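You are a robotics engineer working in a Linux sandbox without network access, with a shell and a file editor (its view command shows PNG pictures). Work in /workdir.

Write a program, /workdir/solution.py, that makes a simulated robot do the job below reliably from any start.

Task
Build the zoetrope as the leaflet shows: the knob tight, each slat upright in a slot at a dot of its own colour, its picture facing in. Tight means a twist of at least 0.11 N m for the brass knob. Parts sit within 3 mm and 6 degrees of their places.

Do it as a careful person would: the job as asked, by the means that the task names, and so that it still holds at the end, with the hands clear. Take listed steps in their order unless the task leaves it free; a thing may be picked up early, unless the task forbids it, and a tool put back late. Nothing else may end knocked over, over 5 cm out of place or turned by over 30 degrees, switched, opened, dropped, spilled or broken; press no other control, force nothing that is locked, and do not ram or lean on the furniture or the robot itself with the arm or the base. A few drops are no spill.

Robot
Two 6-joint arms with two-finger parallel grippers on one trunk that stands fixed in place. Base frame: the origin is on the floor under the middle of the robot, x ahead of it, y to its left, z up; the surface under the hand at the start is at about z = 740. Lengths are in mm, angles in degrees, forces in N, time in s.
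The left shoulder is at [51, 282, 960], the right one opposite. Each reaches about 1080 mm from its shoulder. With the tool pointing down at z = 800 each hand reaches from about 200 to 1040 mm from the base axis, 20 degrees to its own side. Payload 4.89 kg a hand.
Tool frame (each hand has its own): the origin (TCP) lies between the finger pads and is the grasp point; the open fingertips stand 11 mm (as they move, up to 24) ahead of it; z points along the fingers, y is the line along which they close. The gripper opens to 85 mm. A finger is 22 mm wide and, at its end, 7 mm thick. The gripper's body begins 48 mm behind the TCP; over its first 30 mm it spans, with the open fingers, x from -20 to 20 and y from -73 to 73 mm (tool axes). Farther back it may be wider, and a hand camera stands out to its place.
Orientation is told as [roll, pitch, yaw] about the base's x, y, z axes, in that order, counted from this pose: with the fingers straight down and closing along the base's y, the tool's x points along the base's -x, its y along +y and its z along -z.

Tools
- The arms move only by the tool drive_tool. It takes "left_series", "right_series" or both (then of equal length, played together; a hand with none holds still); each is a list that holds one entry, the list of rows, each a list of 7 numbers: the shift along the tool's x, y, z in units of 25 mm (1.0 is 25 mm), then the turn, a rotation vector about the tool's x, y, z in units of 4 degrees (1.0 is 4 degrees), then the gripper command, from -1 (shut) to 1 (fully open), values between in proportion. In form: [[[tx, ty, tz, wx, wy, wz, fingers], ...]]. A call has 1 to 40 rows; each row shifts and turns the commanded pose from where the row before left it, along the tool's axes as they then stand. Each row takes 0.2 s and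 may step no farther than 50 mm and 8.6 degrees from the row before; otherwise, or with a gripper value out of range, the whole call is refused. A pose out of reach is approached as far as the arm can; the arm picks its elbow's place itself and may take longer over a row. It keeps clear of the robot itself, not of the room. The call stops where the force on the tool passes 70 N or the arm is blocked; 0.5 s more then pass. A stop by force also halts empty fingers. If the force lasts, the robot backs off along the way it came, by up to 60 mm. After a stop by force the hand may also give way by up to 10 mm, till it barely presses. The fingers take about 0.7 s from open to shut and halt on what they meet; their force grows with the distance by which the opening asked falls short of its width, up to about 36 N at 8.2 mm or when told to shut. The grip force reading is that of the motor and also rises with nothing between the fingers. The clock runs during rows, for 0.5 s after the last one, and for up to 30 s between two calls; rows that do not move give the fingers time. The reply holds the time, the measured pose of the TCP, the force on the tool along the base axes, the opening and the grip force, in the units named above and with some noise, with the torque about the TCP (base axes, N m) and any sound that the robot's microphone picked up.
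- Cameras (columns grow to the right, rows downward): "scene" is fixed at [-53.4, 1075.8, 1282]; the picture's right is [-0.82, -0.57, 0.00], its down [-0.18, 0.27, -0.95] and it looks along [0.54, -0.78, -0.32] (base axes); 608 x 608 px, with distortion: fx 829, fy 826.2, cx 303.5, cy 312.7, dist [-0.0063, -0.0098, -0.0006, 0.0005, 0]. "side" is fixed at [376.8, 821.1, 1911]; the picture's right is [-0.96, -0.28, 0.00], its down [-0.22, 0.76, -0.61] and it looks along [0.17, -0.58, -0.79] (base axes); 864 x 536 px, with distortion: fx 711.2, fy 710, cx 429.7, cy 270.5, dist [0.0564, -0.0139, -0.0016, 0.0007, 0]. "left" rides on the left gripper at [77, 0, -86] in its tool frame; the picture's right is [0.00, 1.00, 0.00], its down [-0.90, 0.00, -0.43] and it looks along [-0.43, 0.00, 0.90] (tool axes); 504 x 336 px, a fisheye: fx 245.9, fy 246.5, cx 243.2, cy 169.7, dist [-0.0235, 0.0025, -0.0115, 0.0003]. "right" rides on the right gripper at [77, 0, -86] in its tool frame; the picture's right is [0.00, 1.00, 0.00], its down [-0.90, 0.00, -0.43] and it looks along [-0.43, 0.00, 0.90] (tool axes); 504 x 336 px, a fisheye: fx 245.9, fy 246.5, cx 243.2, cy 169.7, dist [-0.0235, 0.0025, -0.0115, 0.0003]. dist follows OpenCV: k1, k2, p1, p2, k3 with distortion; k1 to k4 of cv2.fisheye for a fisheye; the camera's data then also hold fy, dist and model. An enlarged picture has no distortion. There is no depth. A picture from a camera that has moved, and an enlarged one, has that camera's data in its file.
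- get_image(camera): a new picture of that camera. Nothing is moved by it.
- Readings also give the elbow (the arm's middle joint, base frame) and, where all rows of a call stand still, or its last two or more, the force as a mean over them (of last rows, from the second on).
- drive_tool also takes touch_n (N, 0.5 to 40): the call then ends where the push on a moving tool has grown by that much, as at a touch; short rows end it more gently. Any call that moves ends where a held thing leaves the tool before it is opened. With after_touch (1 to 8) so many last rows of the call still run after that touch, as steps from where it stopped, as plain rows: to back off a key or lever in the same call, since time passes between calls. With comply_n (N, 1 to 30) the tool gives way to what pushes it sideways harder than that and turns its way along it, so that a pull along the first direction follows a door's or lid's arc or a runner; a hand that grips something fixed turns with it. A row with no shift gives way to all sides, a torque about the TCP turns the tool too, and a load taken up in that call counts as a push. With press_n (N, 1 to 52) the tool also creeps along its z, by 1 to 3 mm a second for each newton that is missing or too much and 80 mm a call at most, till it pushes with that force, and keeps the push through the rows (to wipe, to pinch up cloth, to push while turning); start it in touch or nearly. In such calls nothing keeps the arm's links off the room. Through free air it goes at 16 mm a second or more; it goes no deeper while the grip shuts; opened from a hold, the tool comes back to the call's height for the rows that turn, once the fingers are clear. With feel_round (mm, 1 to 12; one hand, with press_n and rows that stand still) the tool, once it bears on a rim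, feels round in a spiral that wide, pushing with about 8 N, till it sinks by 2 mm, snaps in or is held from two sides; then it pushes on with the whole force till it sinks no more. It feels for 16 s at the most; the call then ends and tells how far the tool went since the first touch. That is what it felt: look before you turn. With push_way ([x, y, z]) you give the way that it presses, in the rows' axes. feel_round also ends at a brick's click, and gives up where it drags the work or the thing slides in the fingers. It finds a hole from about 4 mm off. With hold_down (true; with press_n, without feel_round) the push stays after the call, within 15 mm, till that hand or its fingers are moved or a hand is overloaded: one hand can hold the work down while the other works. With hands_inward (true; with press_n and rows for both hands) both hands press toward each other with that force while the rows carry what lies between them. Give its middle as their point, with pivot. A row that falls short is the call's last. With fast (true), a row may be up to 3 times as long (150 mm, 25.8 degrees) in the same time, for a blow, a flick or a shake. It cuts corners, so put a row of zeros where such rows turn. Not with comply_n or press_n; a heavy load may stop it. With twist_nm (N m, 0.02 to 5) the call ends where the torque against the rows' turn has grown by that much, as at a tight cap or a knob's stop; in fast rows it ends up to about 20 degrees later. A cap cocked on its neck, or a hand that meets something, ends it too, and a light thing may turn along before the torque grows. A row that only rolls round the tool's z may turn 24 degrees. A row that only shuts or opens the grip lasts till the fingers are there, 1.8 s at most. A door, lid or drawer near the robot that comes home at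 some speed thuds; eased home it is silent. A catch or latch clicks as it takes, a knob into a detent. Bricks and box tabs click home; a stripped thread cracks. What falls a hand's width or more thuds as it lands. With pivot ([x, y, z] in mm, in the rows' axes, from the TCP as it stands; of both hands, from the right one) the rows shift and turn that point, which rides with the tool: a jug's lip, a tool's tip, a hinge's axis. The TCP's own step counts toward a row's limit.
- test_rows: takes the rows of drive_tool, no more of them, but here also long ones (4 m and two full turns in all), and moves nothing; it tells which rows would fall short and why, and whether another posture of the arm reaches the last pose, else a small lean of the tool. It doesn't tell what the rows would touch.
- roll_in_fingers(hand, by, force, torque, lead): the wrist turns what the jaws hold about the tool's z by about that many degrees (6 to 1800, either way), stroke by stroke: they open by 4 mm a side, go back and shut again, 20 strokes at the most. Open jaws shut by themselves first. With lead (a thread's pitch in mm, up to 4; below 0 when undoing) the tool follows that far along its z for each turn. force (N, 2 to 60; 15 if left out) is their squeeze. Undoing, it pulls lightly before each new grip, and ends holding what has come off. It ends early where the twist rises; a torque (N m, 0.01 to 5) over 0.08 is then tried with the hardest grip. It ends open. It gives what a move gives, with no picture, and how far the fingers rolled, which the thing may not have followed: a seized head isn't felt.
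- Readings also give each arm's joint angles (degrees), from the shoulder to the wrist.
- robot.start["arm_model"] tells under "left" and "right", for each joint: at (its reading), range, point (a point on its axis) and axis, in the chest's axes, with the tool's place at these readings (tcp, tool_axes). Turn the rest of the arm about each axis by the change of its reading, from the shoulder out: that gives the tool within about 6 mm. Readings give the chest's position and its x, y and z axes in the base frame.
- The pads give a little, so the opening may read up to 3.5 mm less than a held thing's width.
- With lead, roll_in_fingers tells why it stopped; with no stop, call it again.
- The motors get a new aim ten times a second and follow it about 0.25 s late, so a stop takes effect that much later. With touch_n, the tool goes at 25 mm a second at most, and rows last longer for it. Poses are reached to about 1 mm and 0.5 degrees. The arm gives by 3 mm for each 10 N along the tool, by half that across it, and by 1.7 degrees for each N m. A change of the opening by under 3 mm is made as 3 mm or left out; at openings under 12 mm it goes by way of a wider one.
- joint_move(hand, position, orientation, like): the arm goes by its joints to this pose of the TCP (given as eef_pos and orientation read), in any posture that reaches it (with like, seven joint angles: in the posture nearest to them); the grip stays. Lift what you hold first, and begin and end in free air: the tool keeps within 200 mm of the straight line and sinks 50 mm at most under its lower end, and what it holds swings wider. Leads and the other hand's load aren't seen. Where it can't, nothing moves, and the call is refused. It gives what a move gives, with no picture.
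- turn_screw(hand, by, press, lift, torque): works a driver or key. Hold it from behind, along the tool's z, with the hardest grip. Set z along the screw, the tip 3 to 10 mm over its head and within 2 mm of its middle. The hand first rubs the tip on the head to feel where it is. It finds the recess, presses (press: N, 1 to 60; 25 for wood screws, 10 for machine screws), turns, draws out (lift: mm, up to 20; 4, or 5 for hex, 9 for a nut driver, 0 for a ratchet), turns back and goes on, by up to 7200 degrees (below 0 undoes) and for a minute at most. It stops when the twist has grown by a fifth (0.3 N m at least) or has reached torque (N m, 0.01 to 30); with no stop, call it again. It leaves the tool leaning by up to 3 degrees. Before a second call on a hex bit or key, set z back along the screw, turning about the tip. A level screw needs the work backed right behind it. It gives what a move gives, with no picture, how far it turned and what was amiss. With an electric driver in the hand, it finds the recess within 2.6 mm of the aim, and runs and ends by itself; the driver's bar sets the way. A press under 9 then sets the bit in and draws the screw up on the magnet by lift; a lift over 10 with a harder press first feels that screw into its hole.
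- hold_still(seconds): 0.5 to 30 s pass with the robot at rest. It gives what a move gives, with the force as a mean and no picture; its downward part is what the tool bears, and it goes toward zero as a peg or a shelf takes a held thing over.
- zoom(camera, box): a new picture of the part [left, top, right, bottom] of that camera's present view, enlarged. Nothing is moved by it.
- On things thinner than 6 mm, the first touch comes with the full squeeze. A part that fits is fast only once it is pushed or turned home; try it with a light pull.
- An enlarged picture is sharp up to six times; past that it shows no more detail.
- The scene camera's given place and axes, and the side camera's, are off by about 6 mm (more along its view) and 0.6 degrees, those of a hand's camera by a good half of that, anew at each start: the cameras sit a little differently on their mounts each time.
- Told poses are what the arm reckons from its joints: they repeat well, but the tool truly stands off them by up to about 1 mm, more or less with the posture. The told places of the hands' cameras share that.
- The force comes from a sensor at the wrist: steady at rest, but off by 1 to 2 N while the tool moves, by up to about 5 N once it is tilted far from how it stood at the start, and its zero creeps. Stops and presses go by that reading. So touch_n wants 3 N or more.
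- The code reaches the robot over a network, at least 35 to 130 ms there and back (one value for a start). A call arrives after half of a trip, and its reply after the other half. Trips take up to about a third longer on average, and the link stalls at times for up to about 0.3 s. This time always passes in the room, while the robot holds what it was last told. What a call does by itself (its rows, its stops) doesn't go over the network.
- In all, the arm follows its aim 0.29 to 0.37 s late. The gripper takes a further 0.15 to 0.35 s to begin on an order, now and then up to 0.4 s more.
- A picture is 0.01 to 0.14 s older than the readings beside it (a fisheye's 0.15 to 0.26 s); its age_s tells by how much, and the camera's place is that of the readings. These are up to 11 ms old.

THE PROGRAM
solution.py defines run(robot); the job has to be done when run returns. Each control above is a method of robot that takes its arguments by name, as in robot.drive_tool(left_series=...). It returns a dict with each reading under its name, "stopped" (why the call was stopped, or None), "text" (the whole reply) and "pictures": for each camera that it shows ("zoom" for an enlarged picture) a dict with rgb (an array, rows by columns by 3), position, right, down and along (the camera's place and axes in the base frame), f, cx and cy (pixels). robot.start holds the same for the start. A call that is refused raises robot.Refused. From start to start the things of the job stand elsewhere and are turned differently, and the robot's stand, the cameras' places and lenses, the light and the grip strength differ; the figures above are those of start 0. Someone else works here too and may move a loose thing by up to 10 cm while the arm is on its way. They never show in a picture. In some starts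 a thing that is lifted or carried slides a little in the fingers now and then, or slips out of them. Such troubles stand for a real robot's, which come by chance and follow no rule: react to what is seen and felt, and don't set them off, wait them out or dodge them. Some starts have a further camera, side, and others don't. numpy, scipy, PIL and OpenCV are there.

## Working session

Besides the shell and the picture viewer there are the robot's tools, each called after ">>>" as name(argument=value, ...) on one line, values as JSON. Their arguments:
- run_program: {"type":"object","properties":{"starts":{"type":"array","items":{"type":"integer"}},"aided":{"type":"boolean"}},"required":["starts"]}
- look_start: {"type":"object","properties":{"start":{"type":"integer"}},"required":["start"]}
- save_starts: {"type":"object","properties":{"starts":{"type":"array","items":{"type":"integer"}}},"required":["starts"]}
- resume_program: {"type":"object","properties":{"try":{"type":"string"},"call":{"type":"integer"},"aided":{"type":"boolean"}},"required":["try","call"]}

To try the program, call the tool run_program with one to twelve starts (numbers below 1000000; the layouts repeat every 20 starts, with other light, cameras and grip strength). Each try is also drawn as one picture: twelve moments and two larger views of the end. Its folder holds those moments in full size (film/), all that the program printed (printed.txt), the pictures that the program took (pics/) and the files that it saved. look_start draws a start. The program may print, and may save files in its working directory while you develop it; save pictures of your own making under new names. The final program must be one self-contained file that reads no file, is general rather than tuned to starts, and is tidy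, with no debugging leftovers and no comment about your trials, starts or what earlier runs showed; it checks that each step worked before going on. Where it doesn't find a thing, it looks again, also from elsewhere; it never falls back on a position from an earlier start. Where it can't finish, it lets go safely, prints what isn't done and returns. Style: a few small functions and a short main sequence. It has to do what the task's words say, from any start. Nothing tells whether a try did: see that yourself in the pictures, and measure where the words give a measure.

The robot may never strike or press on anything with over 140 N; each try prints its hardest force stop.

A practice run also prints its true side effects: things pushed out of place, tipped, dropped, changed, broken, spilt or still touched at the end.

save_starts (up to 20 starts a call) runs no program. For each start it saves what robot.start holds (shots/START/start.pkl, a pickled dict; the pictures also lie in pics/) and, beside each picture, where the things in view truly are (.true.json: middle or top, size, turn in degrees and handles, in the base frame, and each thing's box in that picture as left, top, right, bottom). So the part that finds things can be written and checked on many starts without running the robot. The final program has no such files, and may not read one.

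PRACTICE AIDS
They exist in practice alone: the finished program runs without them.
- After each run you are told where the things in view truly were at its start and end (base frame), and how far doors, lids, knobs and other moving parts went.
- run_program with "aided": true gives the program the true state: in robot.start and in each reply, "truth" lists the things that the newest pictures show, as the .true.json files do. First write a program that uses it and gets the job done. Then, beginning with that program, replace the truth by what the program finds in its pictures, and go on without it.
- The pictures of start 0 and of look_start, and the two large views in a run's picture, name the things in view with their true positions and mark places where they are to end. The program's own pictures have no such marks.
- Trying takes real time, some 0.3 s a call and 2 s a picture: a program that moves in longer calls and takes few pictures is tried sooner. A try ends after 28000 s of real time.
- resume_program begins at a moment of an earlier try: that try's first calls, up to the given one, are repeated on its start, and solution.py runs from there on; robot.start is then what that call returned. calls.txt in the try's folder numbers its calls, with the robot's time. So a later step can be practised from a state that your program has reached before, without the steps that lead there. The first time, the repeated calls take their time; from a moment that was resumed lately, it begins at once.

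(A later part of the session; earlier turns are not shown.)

View /workdir/pics/scenes0.png

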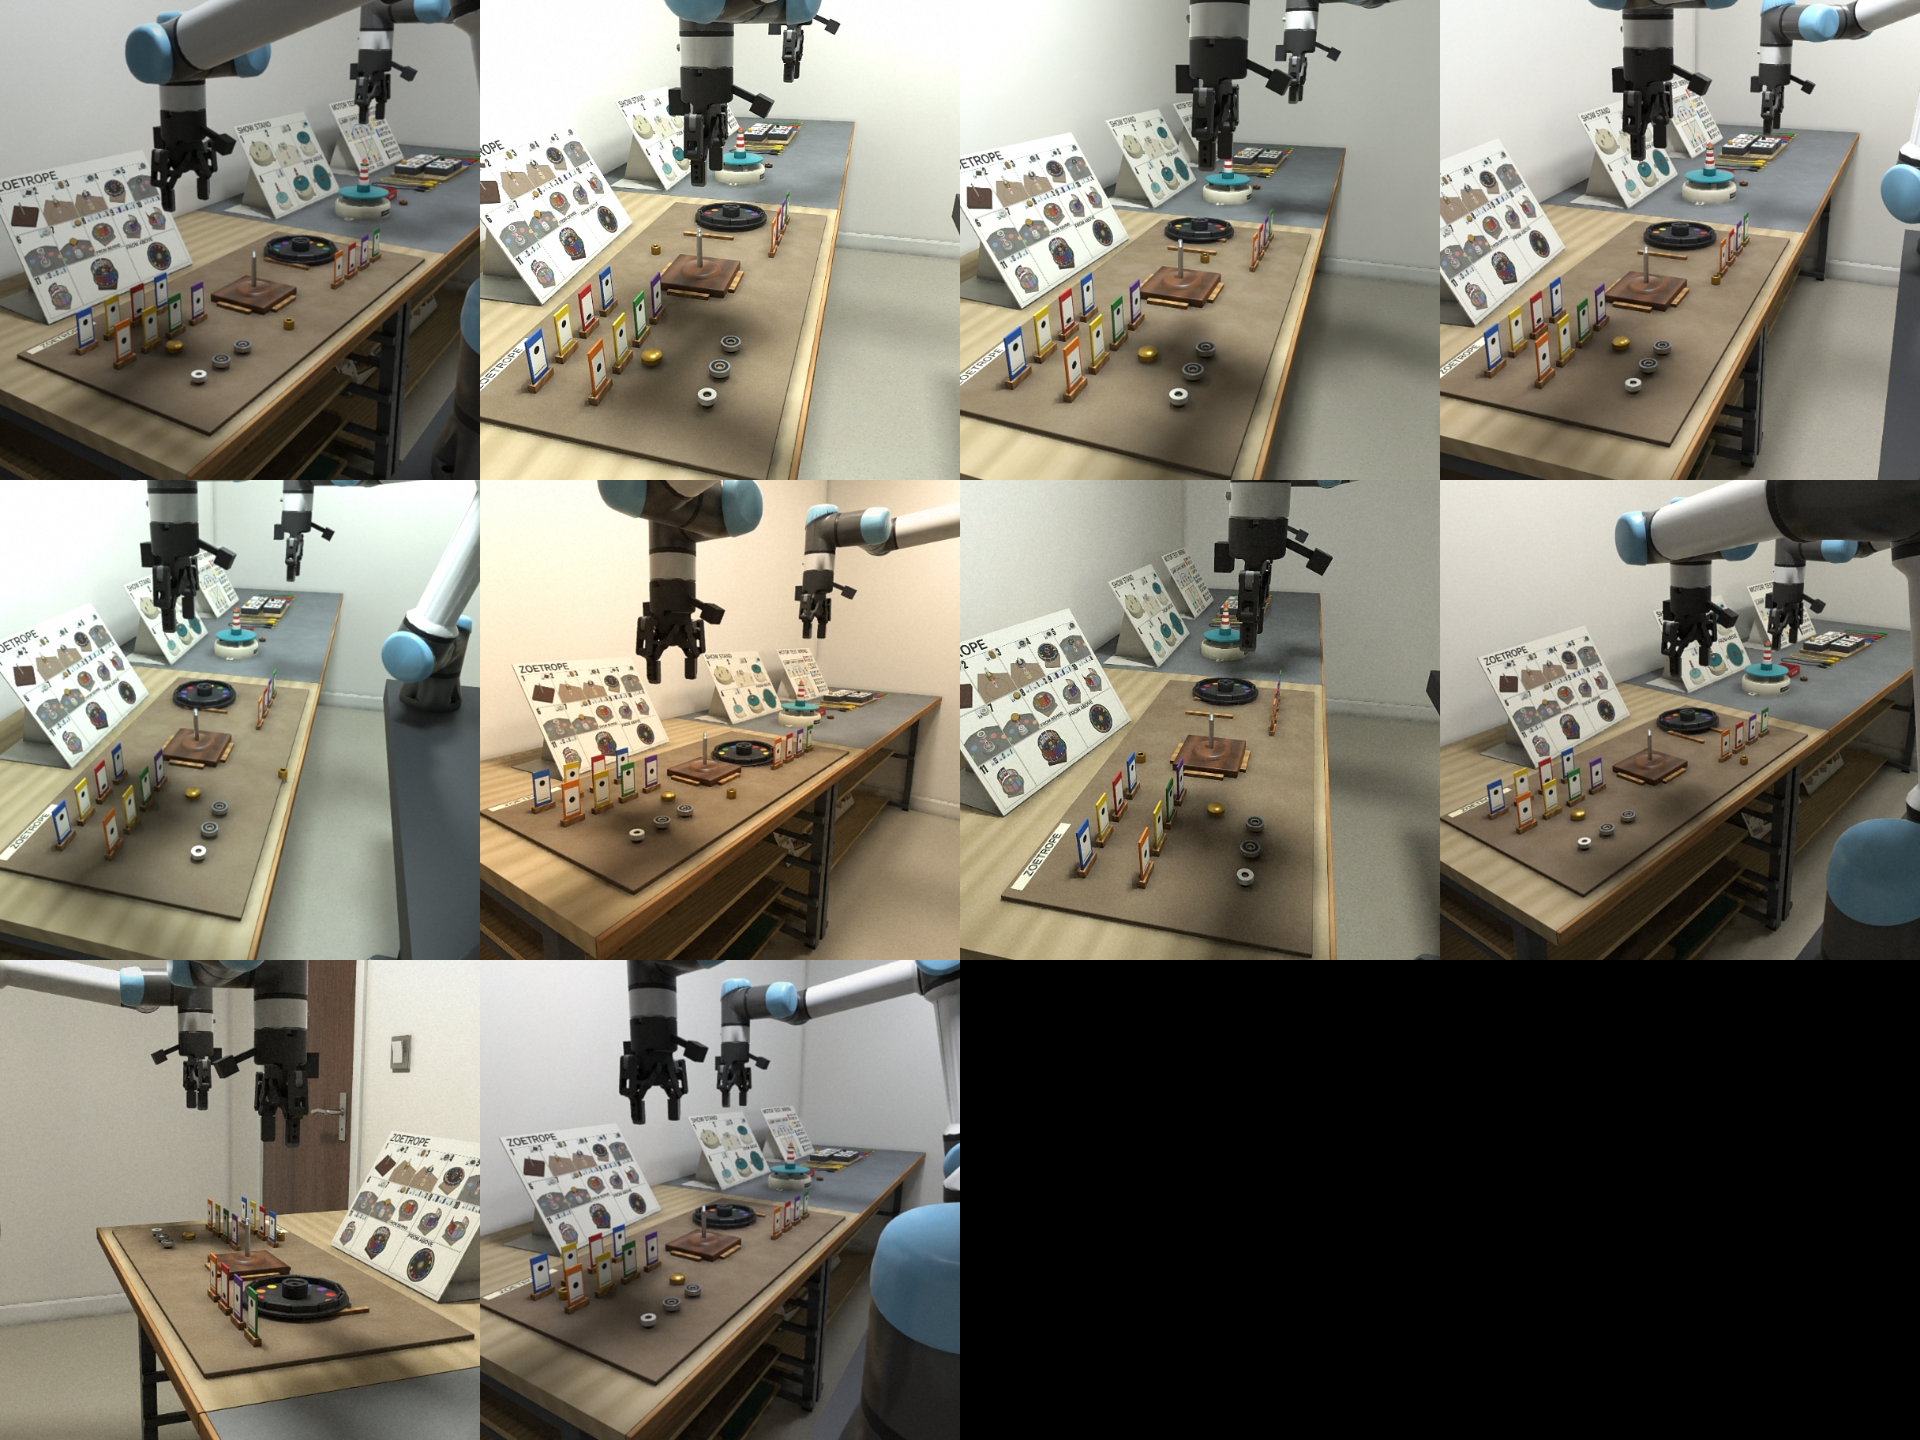

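```bash
cd /workdir; cat > /tmp/a.py <<'E'
import pickle,json,glob,numpy as np
for i in range(20):
    seen={}
    for f in glob.glob(f'shots/{i}/pics/*.true.json'):
        for t in json.load(open(f))['things']:
            seen[(t['name'],tuple(t['centre']))]=t
    s=pickle.load(open(f'shots/{i}/start.pkl','rb'))
    b=min([t['centre'] for t in seen.values() if t['name']=='ball bearing'],key=lambda c:c[1])
    w=[t['centre'] for t in seen.values() if 'washer' in t['name']]
    o=np.array([b[0],b[1],0])
    print('---',i,'L',s['left_eef_pos'],'R',s['right_eef_pos'], len(s['pictures']),'bearing',b, s['pictures']['left']['rgb'].shape, s['pictures']['left']['f'],s['pictures']['scene']['rgb'].shape)
    out=[]
    for k in sorted(seen):
        t=seen[k]
        if 'slat' in t['name']:
            out.append(f"{t['name'][:3]}{tuple((np.array(t['centre'])-o).astype(int).tolist()[:2])}{t['yaw']:.0f}")
        elif 'bearing' not in t['name']:
            print('   ',t['name'],np.array(t['centre'])-o,t['size'],t['yaw'],t['tilt'],t['foot_top_z'])
    if i<2 or True: print('   ',hash(' '.join(out))%10000, len(out), ' '.join(out) if i in(0,8,13,17) else '')
E
python3 /tmp/a.py
```

```text
--- 0 L [635.4, 249.8, 1007.6] R [568.3, -350.1, 1081.2] 4 bearing [525.0, 250.0, 760.0] (336, 504, 3) 245.9 (608, 608, 3)
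    black drum disc [ 170. -501.  772.] [182.0, 182.0, 30.0] 38.0 0 [757.0, 787.0]
    brass collar [ -19. -124.  758.] [20.0, 19.0, 18.0] 78.0 0 [749.0, 767.0]
    thick nylon washer [  0. 122. 760.] [24.0, 23.0, 9.0] -90.0 0 [756.0, 765.0]
    5261 11 blu(230, -55)-90 blu(230, 143)-90 gre(0, -560)-90 gre(140, 11)-90 ora(0, -362)-90 ora(140, 143)-90 pur(140, -55)-90 red(0, -428)-90 red(230, 11)-90 yel(140, 77)-90 yel(230, 77)-90
--- 1 L [639.7, 95.3, 994.1] R [581.9, -363.0, 1098.4] 4 bearing [575.0, 200.0, 760.0] (336, 504, 3) 245.9 (608, 608, 3)
    black drum disc [ 139. -545.  770.] [182.0, 182.0, 30.0] -92.0 4 [749.0, 791.0]
    brass collar [ 243. -299.  758.] [20.0, 19.0, 18.0] -159.0 0 [749.0, 767.0]
    thick nylon washer [  0. 122. 760.] [24.0, 23.0, 9.0] -90.0 0 [756.0, 765.0]
    5261 11 
--- 2 L [622.3, 117.6, 1048.8] R [595.7, -493.9, 1091.4] 4 bearing [625.0, 150.0, 760.0] (336, 504, 3) 245.9 (608, 608, 3)
    black drum disc [ 186. -558.  769.] [182.0, 182.0, 30.0] -37.0 4 [746.0, 792.0]
    brass collar [ 112. -364.  758.] [20.0, 19.0, 18.0] 164.0 0 [749.0, 767.0]
    thick nylon washer [  0. 122. 760.] [24.0, 23.0, 9.0] -90.0 0 [756.0, 765.0]
    5261 11 
--- 3 L [556.6, 62.9, 1089.1] R [494.8, -564.6, 1017.8] 4 bearing [525.0, 100.0, 760.0] (336, 504, 3) 245.9 (608, 608, 3)
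    black drum disc [ 163. -548.  770.] [182.0, 182.0, 30.0] -54.0 4 [747.0, 793.0]
    brass collar [  -1. -308.  758.] [20.0, 19.0, 18.0] 11.0 0 [749.0, 767.0]
    thick nylon washer [  0. 122. 760.] [24.0, 23.0, 9.0] -90.0 0 [756.0, 765.0]
    5261 11 
--- 4 L [559.3, 31.6, 1090.1] R [441.0, -488.1, 1088.8] 4 bearing [475.0, 100.0, 760.0] (336, 504, 3) 245.9 (608, 608, 3)
    black drum disc [ 190. -498.  772.] [182.0, 182.0, 30.0] 60.0 0 [757.0, 787.0]
    brass collar [ -94. -148.  758.] [20.0, 19.0, 18.0] 112.0 0 [749.0, 767.0]
    thick nylon washer [  0. 122. 760.] [24.0, 23.0, 9.0] -90.0 0 [756.0, 765.0]
    5261 11 
--- 5 L [682.3, 220.3, 1013.1] R [644.0, -277.7, 1084.6] 4 bearing [675.0, 200.0, 760.0] (336, 504, 3) 245.9 (608, 608, 3)
    black drum disc [ 117. -390.  771.] [182.0, 182.0, 30.0] 180.0 4 [749.0, 792.0]
    brass collar [ -19. -126.  758.] [20.0, 19.0, 18.0] 175.0 0 [749.0, 767.0]
    thick nylon washer [  0. 122. 760.] [24.0, 23.0, 9.0] -90.0 0 [756.0, 765.0]
    5261 11 
--- 6 L [599.9, 171.6, 1068.2] R [634.9, -405.4, 1056.2] 4 bearing [575.0, 200.0, 760.0] (336, 504, 3) 245.9 (608, 608, 3)
    black drum disc [ 146. -572.  768.] [182.0, 182.0, 30.0] 67.0 4 [746.0, 791.0]
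    brass collar [ 253. -167.  758.] [20.0, 19.0, 18.0] 104.0 0 [749.0, 767.0]
    thick nylon washer [  0. 122. 760.] [24.0, 23.0, 9.0] -90.0 0 [756.0, 765.0]
    5261 11 
--- 7 L [554.1, 83.2, 1059.8] R [580.8, -363.0, 1015.2] 4 bearing [625.0, 200.0, 760.0] (336, 504, 3) 245.9 (608, 608, 3)
    black drum disc [ 223. -510.  771.] [182.0, 182.0, 30.0] 102.0 4 [746.0, 795.0]
    brass collar [ -50. -370.  758.] [20.0, 19.0, 18.0] -149.0 0 [749.0, 767.0]
    thick nylon washer [  0. 122. 760.] [24.0, 23.0, 9.0] -90.0 0 [756.0, 765.0]
    5261 11 
--- 8 L [593.2, 191.9, 1069.5] R [579.5, -316.2, 1041.0] 4 bearing [525.0, 200.0, 760.0] (336, 504, 3) 245.9 (608, 608, 3)
    black drum disc [ 123. -429.  772.] [182.0, 182.0, 30.0] -103.0 0 [757.0, 787.0]
    brass collar [266. -16. 758.] [20.0, 19.0, 18.0] 151.0 0 [749.0, 767.0]
    thick nylon washer [  0. 122. 760.] [24.0, 23.0, 9.0] -90.0 0 [756.0, 765.0]
    5261 11 blu(230, -55)-90 blu(230, 143)-90 gre(0, -560)-90 gre(140, 11)-90 ora(0, -362)-90 ora(140, 143)-90 pur(140, -55)-90 red(0, -428)-90 red(230, 11)-90 yel(140, 77)-90 yel(230, 77)-90
--- 9 L [539.2, 153.2, 1067.4] R [655.6, -315.8, 1072.4] 4 bearing [475.0, 150.0, 760.0] (336, 504, 3) 245.9 (608, 608, 3)
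    black drum disc [ 189. -427.  772.] [182.0, 182.0, 30.0] 96.0 0 [757.0, 787.0]
    brass collar [189. 129. 758.] [20.0, 19.0, 18.0] -115.0 0 [749.0, 767.0]
    thick nylon washer [  0. 122. 760.] [24.0, 23.0, 9.0] -90.0 0 [756.0, 765.0]
    5261 11 
--- 10 L [530.6, 181.0, 1092.3] R [668.6, -391.1, 1046.9] 4 bearing [625.0, 150.0, 760.0] (336, 504, 3) 245.9 (608, 608, 3)
    black drum disc [ 205. -382.  770.] [182.0, 182.0, 30.0] -88.0 4 [749.0, 792.0]
    brass collar [198. -82. 758.] [20.0, 19.0, 18.0] -124.0 0 [749.0, 767.0]
    thick nylon washer [  0. 122. 760.] [24.0, 23.0, 9.0] -90.0 0 [756.0, 765.0]
    5261 11 
--- 11 L [540.1, 149.2, 1040.9] R [638.7, -264.0, 1064.8] 4 bearing [575.0, 200.0, 760.0] (336, 504, 3) 245.9 (608, 608, 3)
    black drum disc [ 205. -489.  772.] [182.0, 182.0, 30.0] -22.0 0 [757.0, 787.0]
    brass collar [189.  75. 758.] [20.0, 19.0, 18.0] 172.0 0 [749.0, 767.0]
    thick nylon washer [  0. 122. 760.] [24.0, 23.0, 9.0] -90.0 0 [756.0, 765.0]
    5261 11 
--- 12 L [638.6, 300.7, 1064.0] R [521.4, -288.7, 1066.7] 4 bearing [675.0, 250.0, 760.0] (336, 504, 3) 245.9 (608, 608, 3)
    black drum disc [ 237. -498.  771.] [182.0, 182.0, 30.0] -1.0 4 [749.0, 793.0]
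    brass collar [ 162. -112.  758.] [20.0, 19.0, 18.0] 166.0 0 [749.0, 767.0]
    thick nylon washer [  0. 122. 760.] [24.0, 23.0, 9.0] -90.0 0 [756.0, 765.0]
    5261 11 
--- 13 L [572.5, 173.7, 1061.4] R [585.4, -449.5, 1057.9] 4 bearing [475.0, 150.0, 760.0] (336, 504, 3) 245.9 (608, 608, 3)
    black drum disc [ 198. -448.  772.] [182.0, 182.0, 30.0] -12.0 0 [757.0, 787.0]
    brass collar [259. -35. 758.] [20.0, 19.0, 18.0] 82.0 0 [749.0, 767.0]
    thick nylon washer [  0. 122. 760.] [24.0, 23.0, 9.0] -90.0 0 [756.0, 765.0]
    5261 11 blu(230, -55)-90 blu(230, 143)-90 gre(0, -560)-90 gre(140, 11)-90 ora(0, -362)-90 ora(140, 143)-90 pur(140, -55)-90 red(0, -428)-90 red(230, 11)-90 yel(140, 77)-90 yel(230, 77)-90
--- 14 L [569.3, 170.3, 1028.8] R [486.9, -351.8, 1014.4] 4 bearing [525.0, 150.0, 760.0] (336, 504, 3) 245.9 (608, 608, 3)
    black drum disc [ 165. -490.  772.] [182.0, 182.0, 30.0] 165.0 0 [757.0, 787.0]
    brass collar [ 29. 193. 758.] [20.0, 19.0, 18.0] -178.0 0 [749.0, 767.0]
    thick nylon washer [  0. 122. 760.] [24.0, 23.0, 9.0] -90.0 0 [756.0, 765.0]
    5261 11 
--- 15 L [543.1, 273.8, 1078.6] R [683.8, -304.9, 1022.2] 4 bearing [525.0, 250.0, 760.0] (336, 504, 3) 245.9 (608, 608, 3)
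    black drum disc [ 159. -554.  769.] [182.0, 182.0, 30.0] -117.0 4 [747.0, 792.0]
    brass collar [266.  80. 758.] [20.0, 19.0, 18.0] -91.0 0 [749.0, 767.0]
    thick nylon washer [  0. 122. 760.] [24.0, 23.0, 9.0] -90.0 0 [756.0, 765.0]
    5261 11 
--- 16 L [558.1, 60.9, 1091.5] R [611.1, -486.4, 1003.5] 4 bearing [625.0, 100.0, 760.0] (336, 504, 3) 245.9 (608, 608, 3)
    black drum disc [ 152. -511.  772.] [182.0, 182.0, 30.0] 157.0 5 [746.0, 797.0]
    brass collar [-118.   57.  750.] [20.0, 19.0, 18.0] 85.0 90 [737.0, 762.0]
    thick nylon washer [  0. 122. 760.] [24.0, 23.0, 9.0] -90.0 0 [756.0, 765.0]
    5261 11 
--- 17 L [615.3, 320.5, 1040.5] R [525.2, -195.6, 1086.0] 4 bearing [575.0, 250.0, 760.0] (336, 504, 3) 245.9 (608, 608, 3)
    black drum disc [ 219. -399.  771.] [182.0, 182.0, 30.0] 103.0 4 [746.0, 795.0]
    brass collar [178.  -3. 758.] [20.0, 19.0, 18.0] -109.0 0 [749.0, 767.0]
    thick nylon washer [  0. 122. 760.] [24.0, 23.0, 9.0] -90.0 0 [756.0, 765.0]
    5261 11 blu(230, -55)-90 blu(230, 143)-90 gre(0, -560)-90 gre(140, 11)-90 ora(0, -362)-90 ora(140, 143)-90 pur(140, -55)-90 red(0, -428)-90 red(230, 11)-90 yel(140, 77)-90 yel(230, 77)-90
--- 18 L [611.6, 194.9, 1052.1] R [682.9, -427.5, 1016.8] 4 bearing [575.0, 200.0, 760.0] (336, 504, 3) 245.9 (608, 608, 3)
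    black drum disc [ 153. -533.  770.] [182.0, 182.0, 30.0] -21.0 4 [747.0, 794.0]
    brass collar [188. -11. 758.] [20.0, 19.0, 18.0] 63.0 0 [749.0, 767.0]
    thick nylon washer [  0. 122. 760.] [24.0, 23.0, 9.0] -90.0 0 [756.0, 765.0]
    5261 11 
--- 19 L [654.7, 166.8, 1027.5] R [563.0, -260.3, 1090.3] 4 bearing [625.0, 250.0, 760.0] (336, 504, 3) 245.9 (608, 608, 3)
    black drum disc [ 198. -530.  771.] [182.0, 182.0, 30.0] -168.0 4 [748.0, 793.0]
    brass collar [ -39. -156.  758.] [20.0, 19.0, 18.0] -59.0 0 [749.0, 767.0]
    thick nylon washer [  0. 122. 760.] [24.0, 23.0, 9.0] -90.0 0 [756.0, 765.0]
    5261 11 
```

View /workdir/pics/scenes1.png

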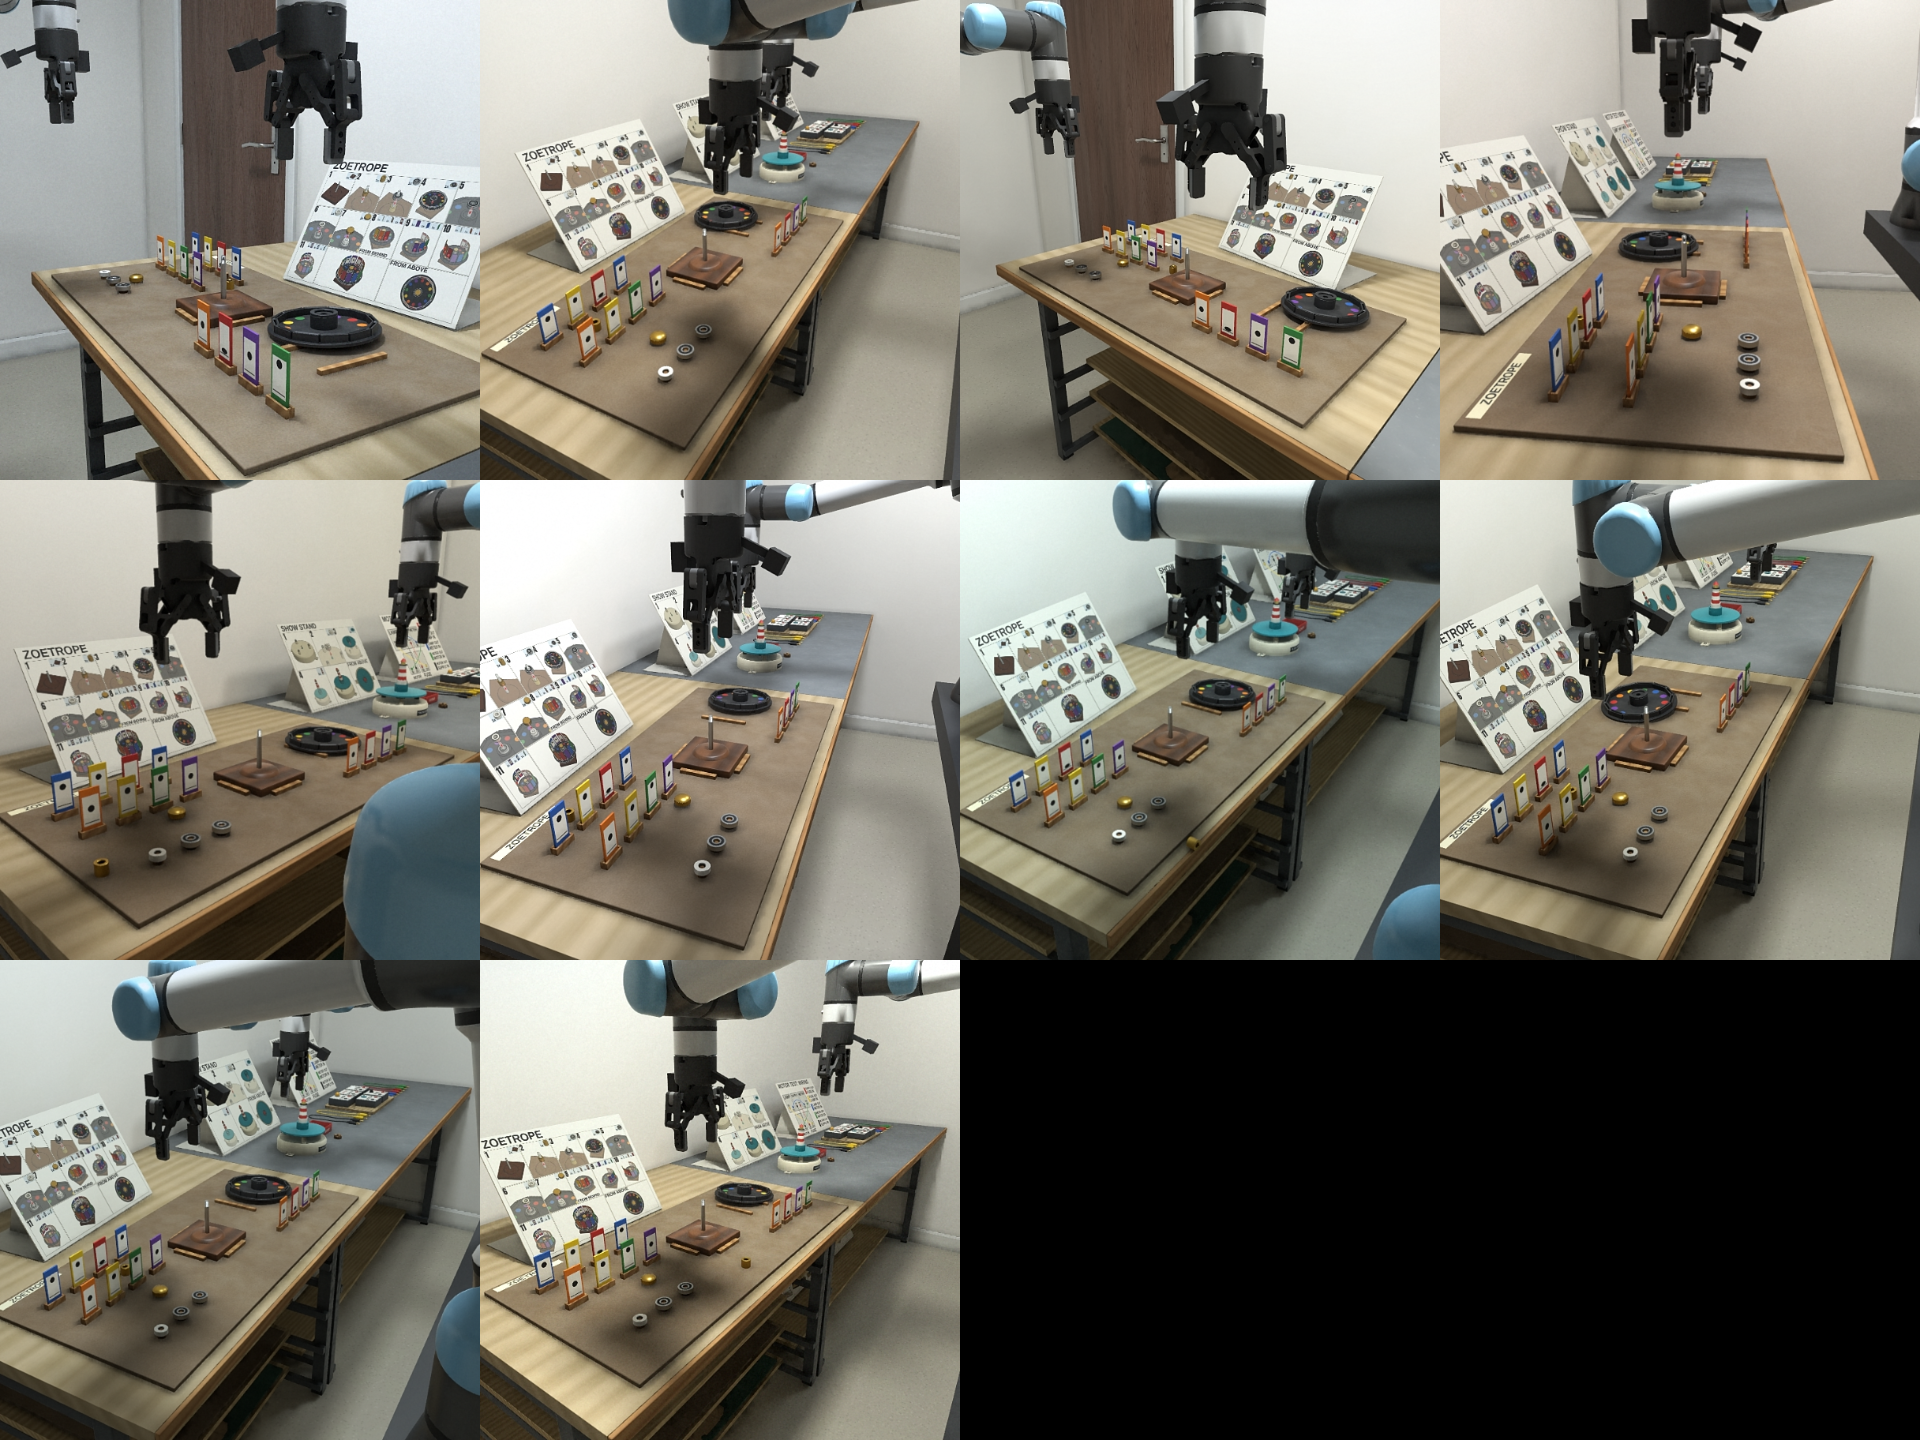

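```bash
mkdir -p /workdir/dev; cd /workdir; cat > dev/base.py <<'E'
import numpy as np, cv2, pickle
from scipy.spatial.transform import Rotation as Rot
R0=np.diag([-1.,1,-1])
def rot(roll=0,pitch=0,yaw=0): return Rot.from_euler('xyz',[roll,pitch,yaw],degrees=True).as_matrix()@R0
class Hand:
    def __init__(s,robot,name):
        s.r=robot; s.n=name; s.grip=1.0; s.take(robot.start)
    def take(s,rep):
        s.rep=rep; s.p=np.array(rep[s.n+'_eef_pos'],float); s.R=rot(*rep[s.n+'_orientation']); s.gap=rep[s.n+'_finger_gap']; s.F=np.array(rep[s.n+'_force']); s.T=np.array(rep[s.n+'_wrist_torque']); return rep
    def rows(s,p,R,step=40,turn=8,p0=None,Ra=None):
        p0=s.p if p0 is None else p0; Ra=s.R if Ra is None else Ra
        d=np.array(p,float)-p0; w=Rot.from_matrix(Ra.T@R).as_rotvec()
        n=int(max(1,np.ceil(np.linalg.norm(d)/step),np.ceil(np.degrees(np.linalg.norm(w))/turn)))
        out=[]
        for i in range(n):
            Ri=Ra@Rot.from_rotvec(w*i/n).as_matrix()
            out.append([*(Ri.T@d/n/25),*(np.degrees(w)/n/4),s.grip])
        return [[float(v) for v in r] for r in out]
    def drive(s,rows,**k):
        for i in range(0,len(rows),40):
            rep=s.take(s.r.drive_tool(**{s.n+'_series':[rows[i:i+40]]},**k))
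            if rep['stopped']: break
        return rep
    def go(s,p,R=None,step=40,turn=8,still=0,**k):
        return s.drive(s.rows(p,s.R if R is None else R,step,turn)+[[0]*6+[s.grip]]*still,**k)
    def open(s,mm,n=1):
        s.grip=float(np.clip(mm/42.5-1,-1,1)); return s.drive([[0]*6+[s.grip]]*n)
    def say(s,tag=''):
        print(tag,'t',s.rep['time'],s.p,s.rep[s.n+'_orientation'],'gap',s.gap,'F',s.F,'T',s.T,'gf',s.rep[s.n+'_grasp_force'],'J',s.rep[s.n+'_joint angles'],'stop',s.rep['stopped'])
E
cat dev/base.py > solution.py; cat >> solution.py <<'E'
def run(robot):
    L=Hand(robot,'left'); R=Hand(robot,'right')
    r=L.go([760,100,1020],rot(0,-35,0)); L.say(); print(r['text'], r['pictures'].keys())
    r=robot.get_image(camera='left'); print(r['text'])
    for b in ([60,0,260,130],[220,0,420,130],[60,90,260,220],[220,90,420,220]):
        r=robot.zoom(camera='left',box=b); print(r['text'],{k:(v.shape if k=='rgb' else v) for k,v in r['pictures']['zoom'].items()})
    L.go([500,300,1020],rot(0,0,0)); L.say()
    robot.zoom(camera='side',box=[80,110,330,400])
    robot.zoom(camera='scene',box=[0,180,240,420])
E
```

```text
(no output)
```

>>> run_program(starts=[0])

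```text
start 0: the program ran to its end; ended at 5 s after 9 calls; force stops 0; side effects: none; picture: runs/002_start0/film.png
truly, at the start (base frame, mm): brass collar middle [506.0, 126.0, 758.0], turned 78.0 degrees; ball bearing middle [525.0, 250.0, 760.0], turned -90.0 degrees; ball bearing middle [525.0, 312.0, 760.0], turned -90.0 degrees; thick nylon washer middle [525.0, 372.0, 760.0], turned -90.0 degrees; black drum disc middle [695.0, -251.0, 772.0], turned 38.0 degrees; red slat middle [755.0, 261.0, 788.0], turned -90.0 degrees; orange slat middle [525.0, -112.0, 788.0], turned -90.0 degrees; yellow slat middle [665.0, 327.0, 788.0], turned -90.0 degrees; green slat middle [525.0, -310.0, 788.0], turned -90.0 degrees; blue slat middle [755.0, 393.0, 788.0], turned -90.0 degrees; purple slat middle [665.0, 195.0, 788.0], turned -90.0 degrees; red slat middle [525.0, -178.0, 788.0], turned -90.0 degrees; orange slat middle [665.0, 393.0, 788.0], turned -90.0 degrees; yellow slat middle [755.0, 327.0, 788.0], turned -90.0 degrees; green slat middle [665.0, 261.0, 788.0], turned -90.0 degrees; blue slat middle [755.0, 195.0, 788.0], turned -90.0 degrees
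truly, at the end (base frame, mm): brass collar middle [506.0, 126.0, 758.0], turned 78.0 degrees; ball bearing middle [525.0, 250.0, 760.0], turned -90.0 degrees; ball bearing middle [525.0, 312.0, 760.0], turned -90.0 degrees; thick nylon washer middle [525.0, 372.0, 760.0], turned -90.0 degrees; black drum disc middle [695.0, -251.0, 772.0], turned 38.0 degrees; red slat middle [755.0, 261.0, 788.0], turned -90.0 degrees; orange slat middle [525.0, -112.0, 788.0], turned -90.0 degrees; yellow slat middle [665.0, 327.0, 788.0], turned -90.0 degrees; green slat middle [525.0, -310.0, 788.0], turned -90.0 degrees; blue slat middle [755.0, 393.0, 788.0], turned -90.0 degrees; purple slat middle [665.0, 195.0, 788.0], turned -90.0 degrees; red slat middle [525.0, -178.0, 788.0], turned -90.0 degrees; orange slat middle [665.0, 393.0, 788.0], turned -90.0 degrees; yellow slat middle [755.0, 327.0, 788.0], turned -90.0 degrees; green slat middle [665.0, 261.0, 788.0], turned -90.0 degrees; blue slat middle [755.0, 195.0, 788.0], turned -90.0 degrees
 t 1.7 [ 759.7   99.2 1020.6] [0.2, -34.9, 0.0] gap 85.1 F [-1.   0.9  1.4] T [-0.08  0.02 -0.09] gf 0.1 J [17.9, 27.7, 0.0, 88.4, 149.6, 100.3, 14.8] stop None
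time: 1.7
left_eef_pos: [759.7, 99.2, 1020.6]
left_orientation: [0.2, -34.9, 0.0]
left_force: [-1.0, 0.9, 1.4]
left_wrist_torque: [-0.08, 0.02, -0.09]
left_finger_gap: 85.1
left_grasp_force: 0.1
left_joint angles: [17.9, 27.7, 0.0, 88.4, 149.6, 100.3, 14.8]
left_elbow: [246.0, 353.1, 1336.1]
right_eef_pos: [568.1, -350.1, 1081.4]
right_orientation: [0.0, 0.0, 0.0]
right_force: [0.4, -0.3, -0.1]
right_wrist_torque: [0.04, 0.07, 0.01]
right_finger_gap: 85.1
right_grasp_force: 0.0
right_joint angles: [-7.3, 1.1, 0.0, 98.0, 99.1, 90.0, -7.3]
right_elbow: [69.0, -414.2, 1385.0]
left joints allow a turn about the tool's z of: [190.0, -160.0]
chest position: [-0.1, 0.0, 960.0]
chest axes: [[1.0, -0.0001, 0.0001], [0.0001, 1.0, 0.0], [-0.0001, 0.0, 1.0]] dict_keys([])
taken
1.49 times; it has an f, cx and cy of its own {'position': array([ 648.4,  100.2, 1046.4]), 'right': array([-0.0013,  1.    ,  0.0023]), 'down': array([ 0.4915, -0.0014,  0.8709]), 'along': array([ 0.8709,  0.0022, -0.4915]), 'f': 365.6, 'cx': 473.3, 'cy': 500.4, 'age_s': 0.208, 'rgb': (504, 504, 3)}
1.55 times; it has an f, cx and cy of its own {'position': array([ 648.3,  100.3, 1045.9]), 'right': array([-0.0012,  1.    ,  0.0024]), 'down': array([ 0.491 , -0.0015,  0.8711]), 'along': array([ 0.8711,  0.0022, -0.491 ]), 'f': 380.7, 'cx': 43.6, 'cy': 503.2, 'age_s': 0.181, 'rgb': (504, 504, 3)}
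1.92 times; it has an f, cx and cy of its own {'position': array([ 648.2,  100.5, 1045.9]), 'right': array([-0.0012,  1.    ,  0.0023]), 'down': array([ 0.4911, -0.0015,  0.8711]), 'along': array([ 0.8711,  0.0021, -0.4911]), 'f': 471.5, 'cx': 470.2, 'cy': 291.7, 'age_s': 0.178, 'rgb': (504, 504, 3)}
1.97 times; it has an f, cx and cy of its own {'position': array([ 648.2,  100.5, 1046.1]), 'right': array([-0.0011,  1.    ,  0.0024]), 'down': array([ 0.4912, -0.0015,  0.871 ]), 'along': array([ 0.871 ,  0.0021, -0.4912]), 'f': 484.0, 'cx': 47.4, 'cy': 291.8, 'age_s': 0.208, 'rgb': (504, 504, 3)}
 t 4.9 [ 500.9  300.9 1017.9] [-0.1, -0.3, -0.3] gap 85.1 F [ 0.  -0.1  0.3] T [ 0.02  0.04 -0.03] gf 0.1 J [-2.0, -5.0, 0.0, 113.4, 108.7, 89.9, -2.3] stop None
```

```bash
cd /workdir; ls -R runs/002_start0; cat runs/002_start0/calls.txt; cat > dev/mont.py <<'E'
import cv2,numpy as np,sys
# usage: mont.py out cols height files...
out,cols,h=sys.argv[1],int(sys.argv[2]),int(sys.argv[3])
ims=[]
for f in sys.argv[4:]:
    a=cv2.imread(f); a=cv2.resize(a,(int(a.shape[1]*h/a.shape[0]),h),interpolation=cv2.INTER_CUBIC if h>a.shape[0] else cv2.INTER_AREA)
    cv2.putText(a,f.split('/')[-1][:-4] if len(set(x.split('/')[-1] for x in sys.argv[4:]))==len(sys.argv[4:]) else f[-34:],(3,12),0,0.4,(0,255,255),1); ims.append(a)
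w=max(a.shape[1] for a in ims)
ims=[np.pad(a,((0,0),(0,w-a.shape[1]),(0,0))) for a in ims]
while len(ims)%cols: ims.append(np.zeros_like(ims[0]))
cv2.imwrite(out,np.vstack([np.hstack(ims[i:i+cols]) for i in range(0,len(ims),cols)]))
E
python3 dev/mont.py pics/m.png 3 600 runs/002_start0/pics/*zoom.png
```

```text
runs/002_start0:
calls.txt
film
film.png
pics
printed.txt
solution.py

runs/002_start0/film:
00_0s.png
01_0s.png
02_0s.png
03_5s.png
04_5s.png
05_5s.png
06_5s.png
07_5s.png
08_5s.png
09_5s.png
10_5s.png
11_5s.png

runs/002_start0/pics:
000_left.json
000_left.png
000_right.json
000_right.png
000_scene.json
000_scene.png
000_side.json
000_side.png
002_left.json
002_left.png
003_zoom.json
003_zoom.png
004_zoom.json
004_zoom.png
005_zoom.json
005_zoom.png
006_zoom.json
006_zoom.png
008_zoom.json
008_zoom.png
010_zoom.json
010_zoom.png
1 1.7 s drive_tool
2 1.9 s get_image
3 2.0 s zoom
4 2.1 s zoom
5 2.2 s zoom
6 2.4 s zoom
7 4.9 s drive_tool
8 5.0 s zoom
9 5.2 s zoom
```

View /workdir/pics/m.png

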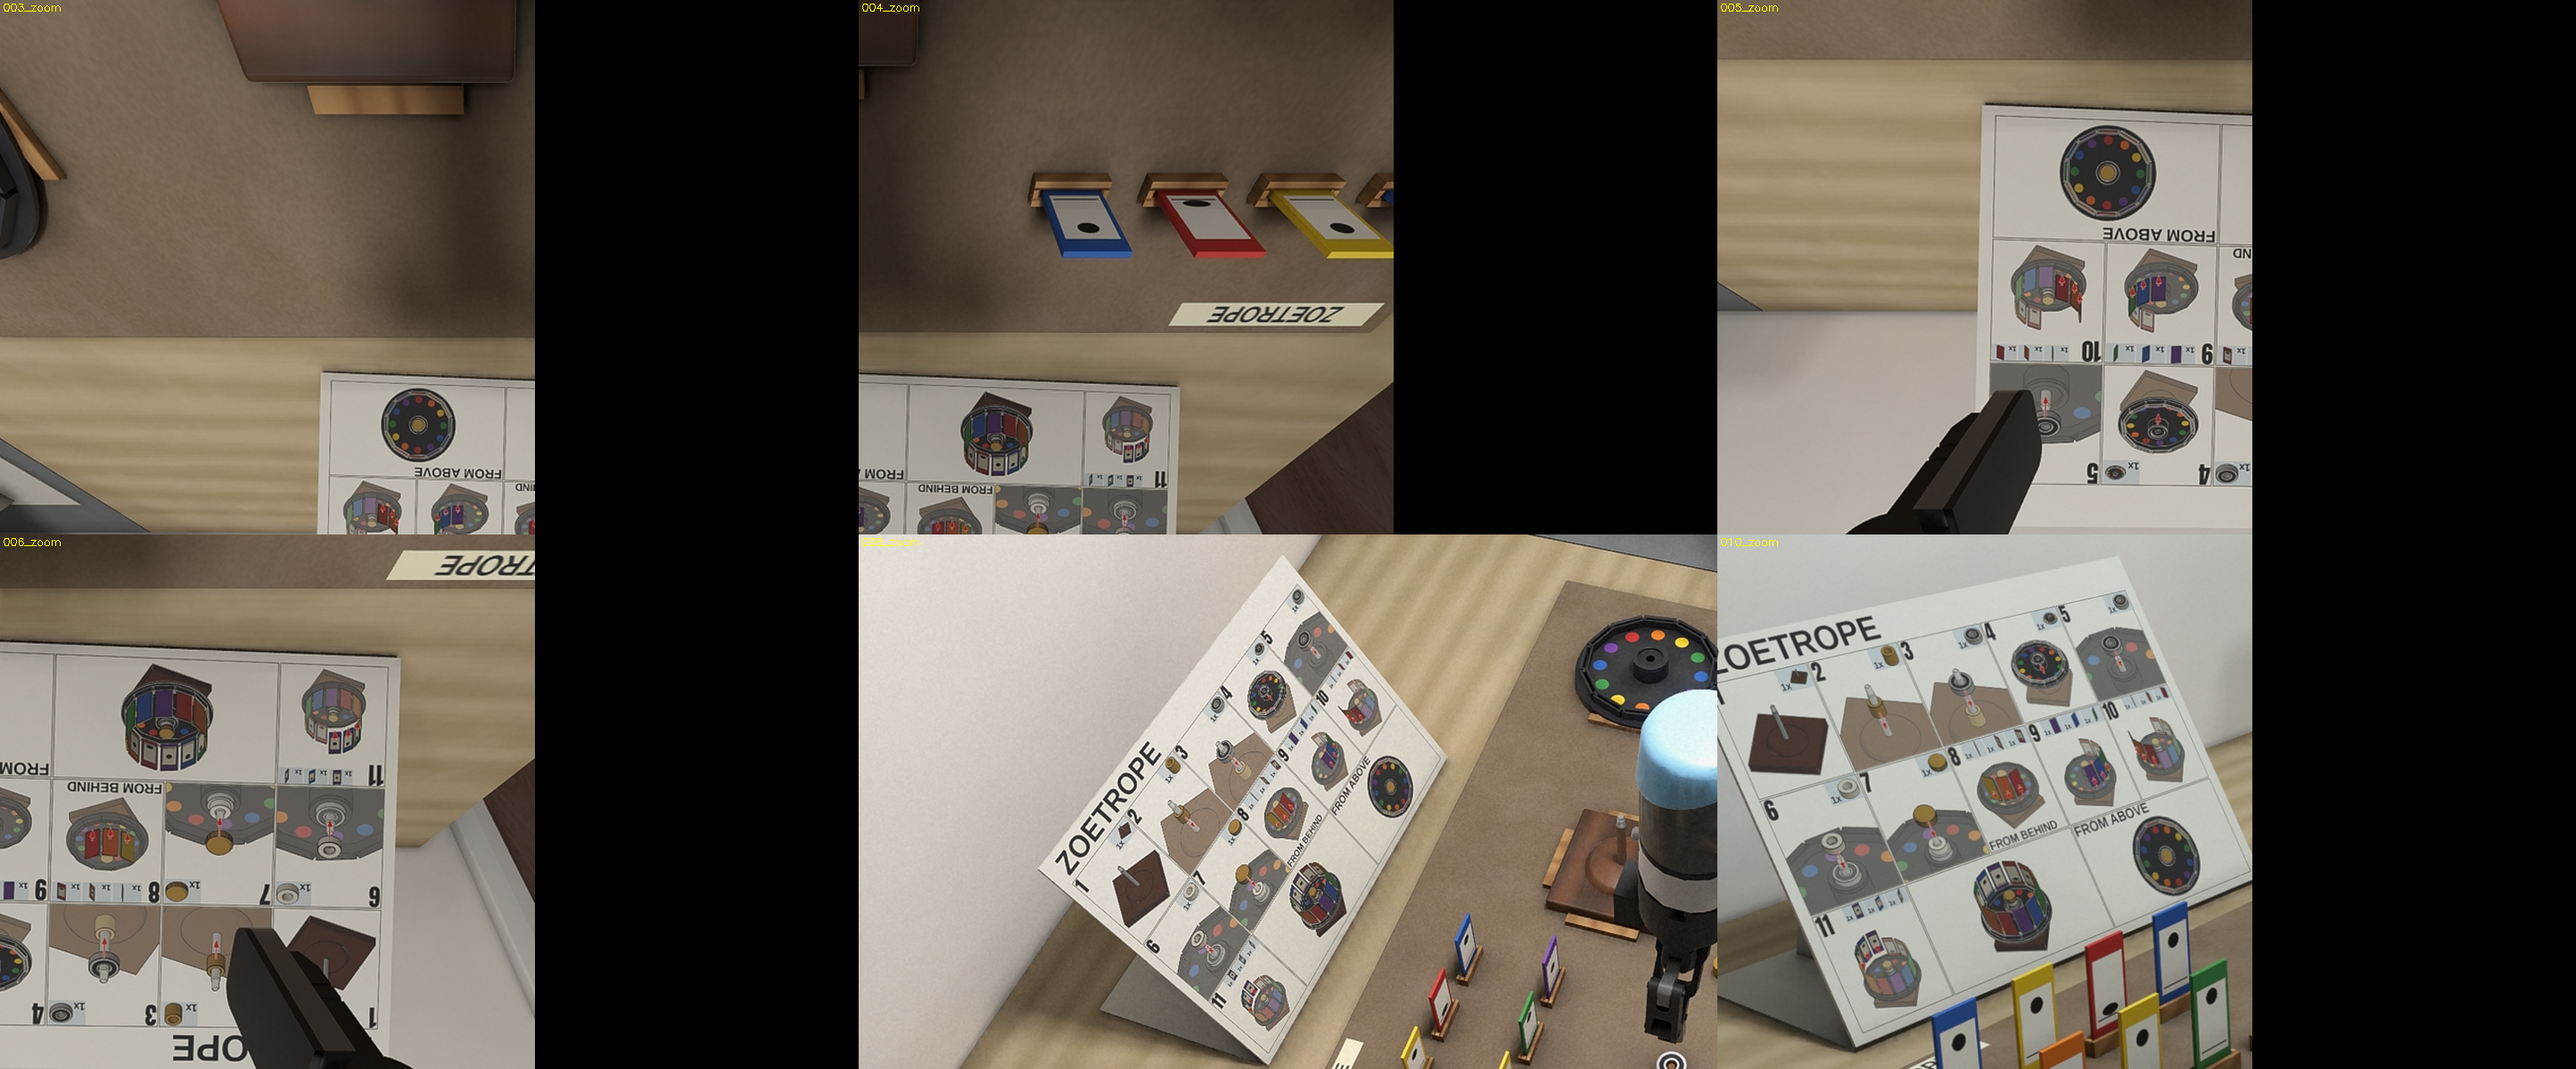

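```bash
cd /workdir; cat >> dev/base.py <<'E'
def project(pic,P):
    d=np.atleast_2d(P).astype(float)-pic['position']
    x,y,z=d@pic['right'],d@pic['down'],d@pic['along']
    f=pic['f']; fy=pic.get('fy',f); k=pic.get('dist')
    if pic.get('model')=='fisheye':
        r=np.hypot(x,y)+1e-9; t=np.arctan2(r,z); td=t*(1+k[0]*t**2+k[1]*t**4+k[2]*t**6+k[3]*t**8); a,b=x/r*td,y/r*td
    else:
        a,b=x/z,y/z
        if k is not None:
            r2=a*a+b*b; g=1+k[0]*r2+k[1]*r2**2+k[4]*r2**3
            a,b=a*g+2*k[2]*a*b+k[3]*(r2+2*a*a),b*g+k[2]*(r2+2*b*b)+2*k[3]*a*b
    return np.stack([f*a+pic['cx'],fy*b+pic['cy']],1)
def zoom_at(robot,cam,P,half):
    pic=robot.get_image(camera=cam)['pictures'][cam]
    u,v=project(pic,P)[0]; h=half*pic['f']/np.linalg.norm(np.array(P)-pic['position'])
    H,W=pic['rgb'].shape[:2]
    box=[int(max(0,u-h)),int(max(0,v-h)),int(min(W,u+h)),int(min(H,v+h))]
    r=robot.zoom(camera=cam,box=box); print(P,box,r['text'])
    return r['pictures']['zoom']
E
cat dev/base.py > solution.py; cat >> solution.py <<'E'
def run(robot):
    L=Hand(robot,'left'); R=Hand(robot,'right')
    r=L.go([800,130,1000],rot(0,-45,0),still=2); L.say()
    r=robot.get_image(camera='left')
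    for y in (100,150,200):
      for x in (130,180,230,280,330):
        r=robot.zoom(camera='left',box=[x-38,y-38,x+38,y+38])
    L.go([600,300,900],rot(0,0,0),still=2); L.say()
    zoom_at(robot,'left',[525,250,760],30)
    zoom_at(robot,'left',[525,372,760],30)
    zoom_at(robot,'left',[600,300,760],30)
    zoom_at(robot,'left',[665,261,790],50)
    L.go([560,20,900],rot(0,0,0),still=2); L.say()
    zoom_at(robot,'left',[635,20,800],80)
    zoom_at(robot,'left',[506,126,758],30)
    L.go([500,20,860],rot(0,-35,0),still=2); L.say()
    zoom_at(robot,'left',[635,20,800],60)
    L.go([500,300,1020],rot(0,0,0)); L.say()
    R.go([700,-251,880],rot(0,0,0),still=2)
    zoom_at(robot,'right',[695,-251,770],110)
    zoom_at(robot,'right',[695,-251,780],35)
    zoom_at(robot,'right',[620,-251,770],35)
    R.go([600,-400,1020],rot(0,0,0),still=2)
    for P,h in (([525,250,760],50),([525,350,760],50),([600,300,760],50),([635,20,800],80),([695,-251,770],110),([506,126,758],50)):
        zoom_at(robot,'scene',P,h)
E
```

```text
(no output)
```

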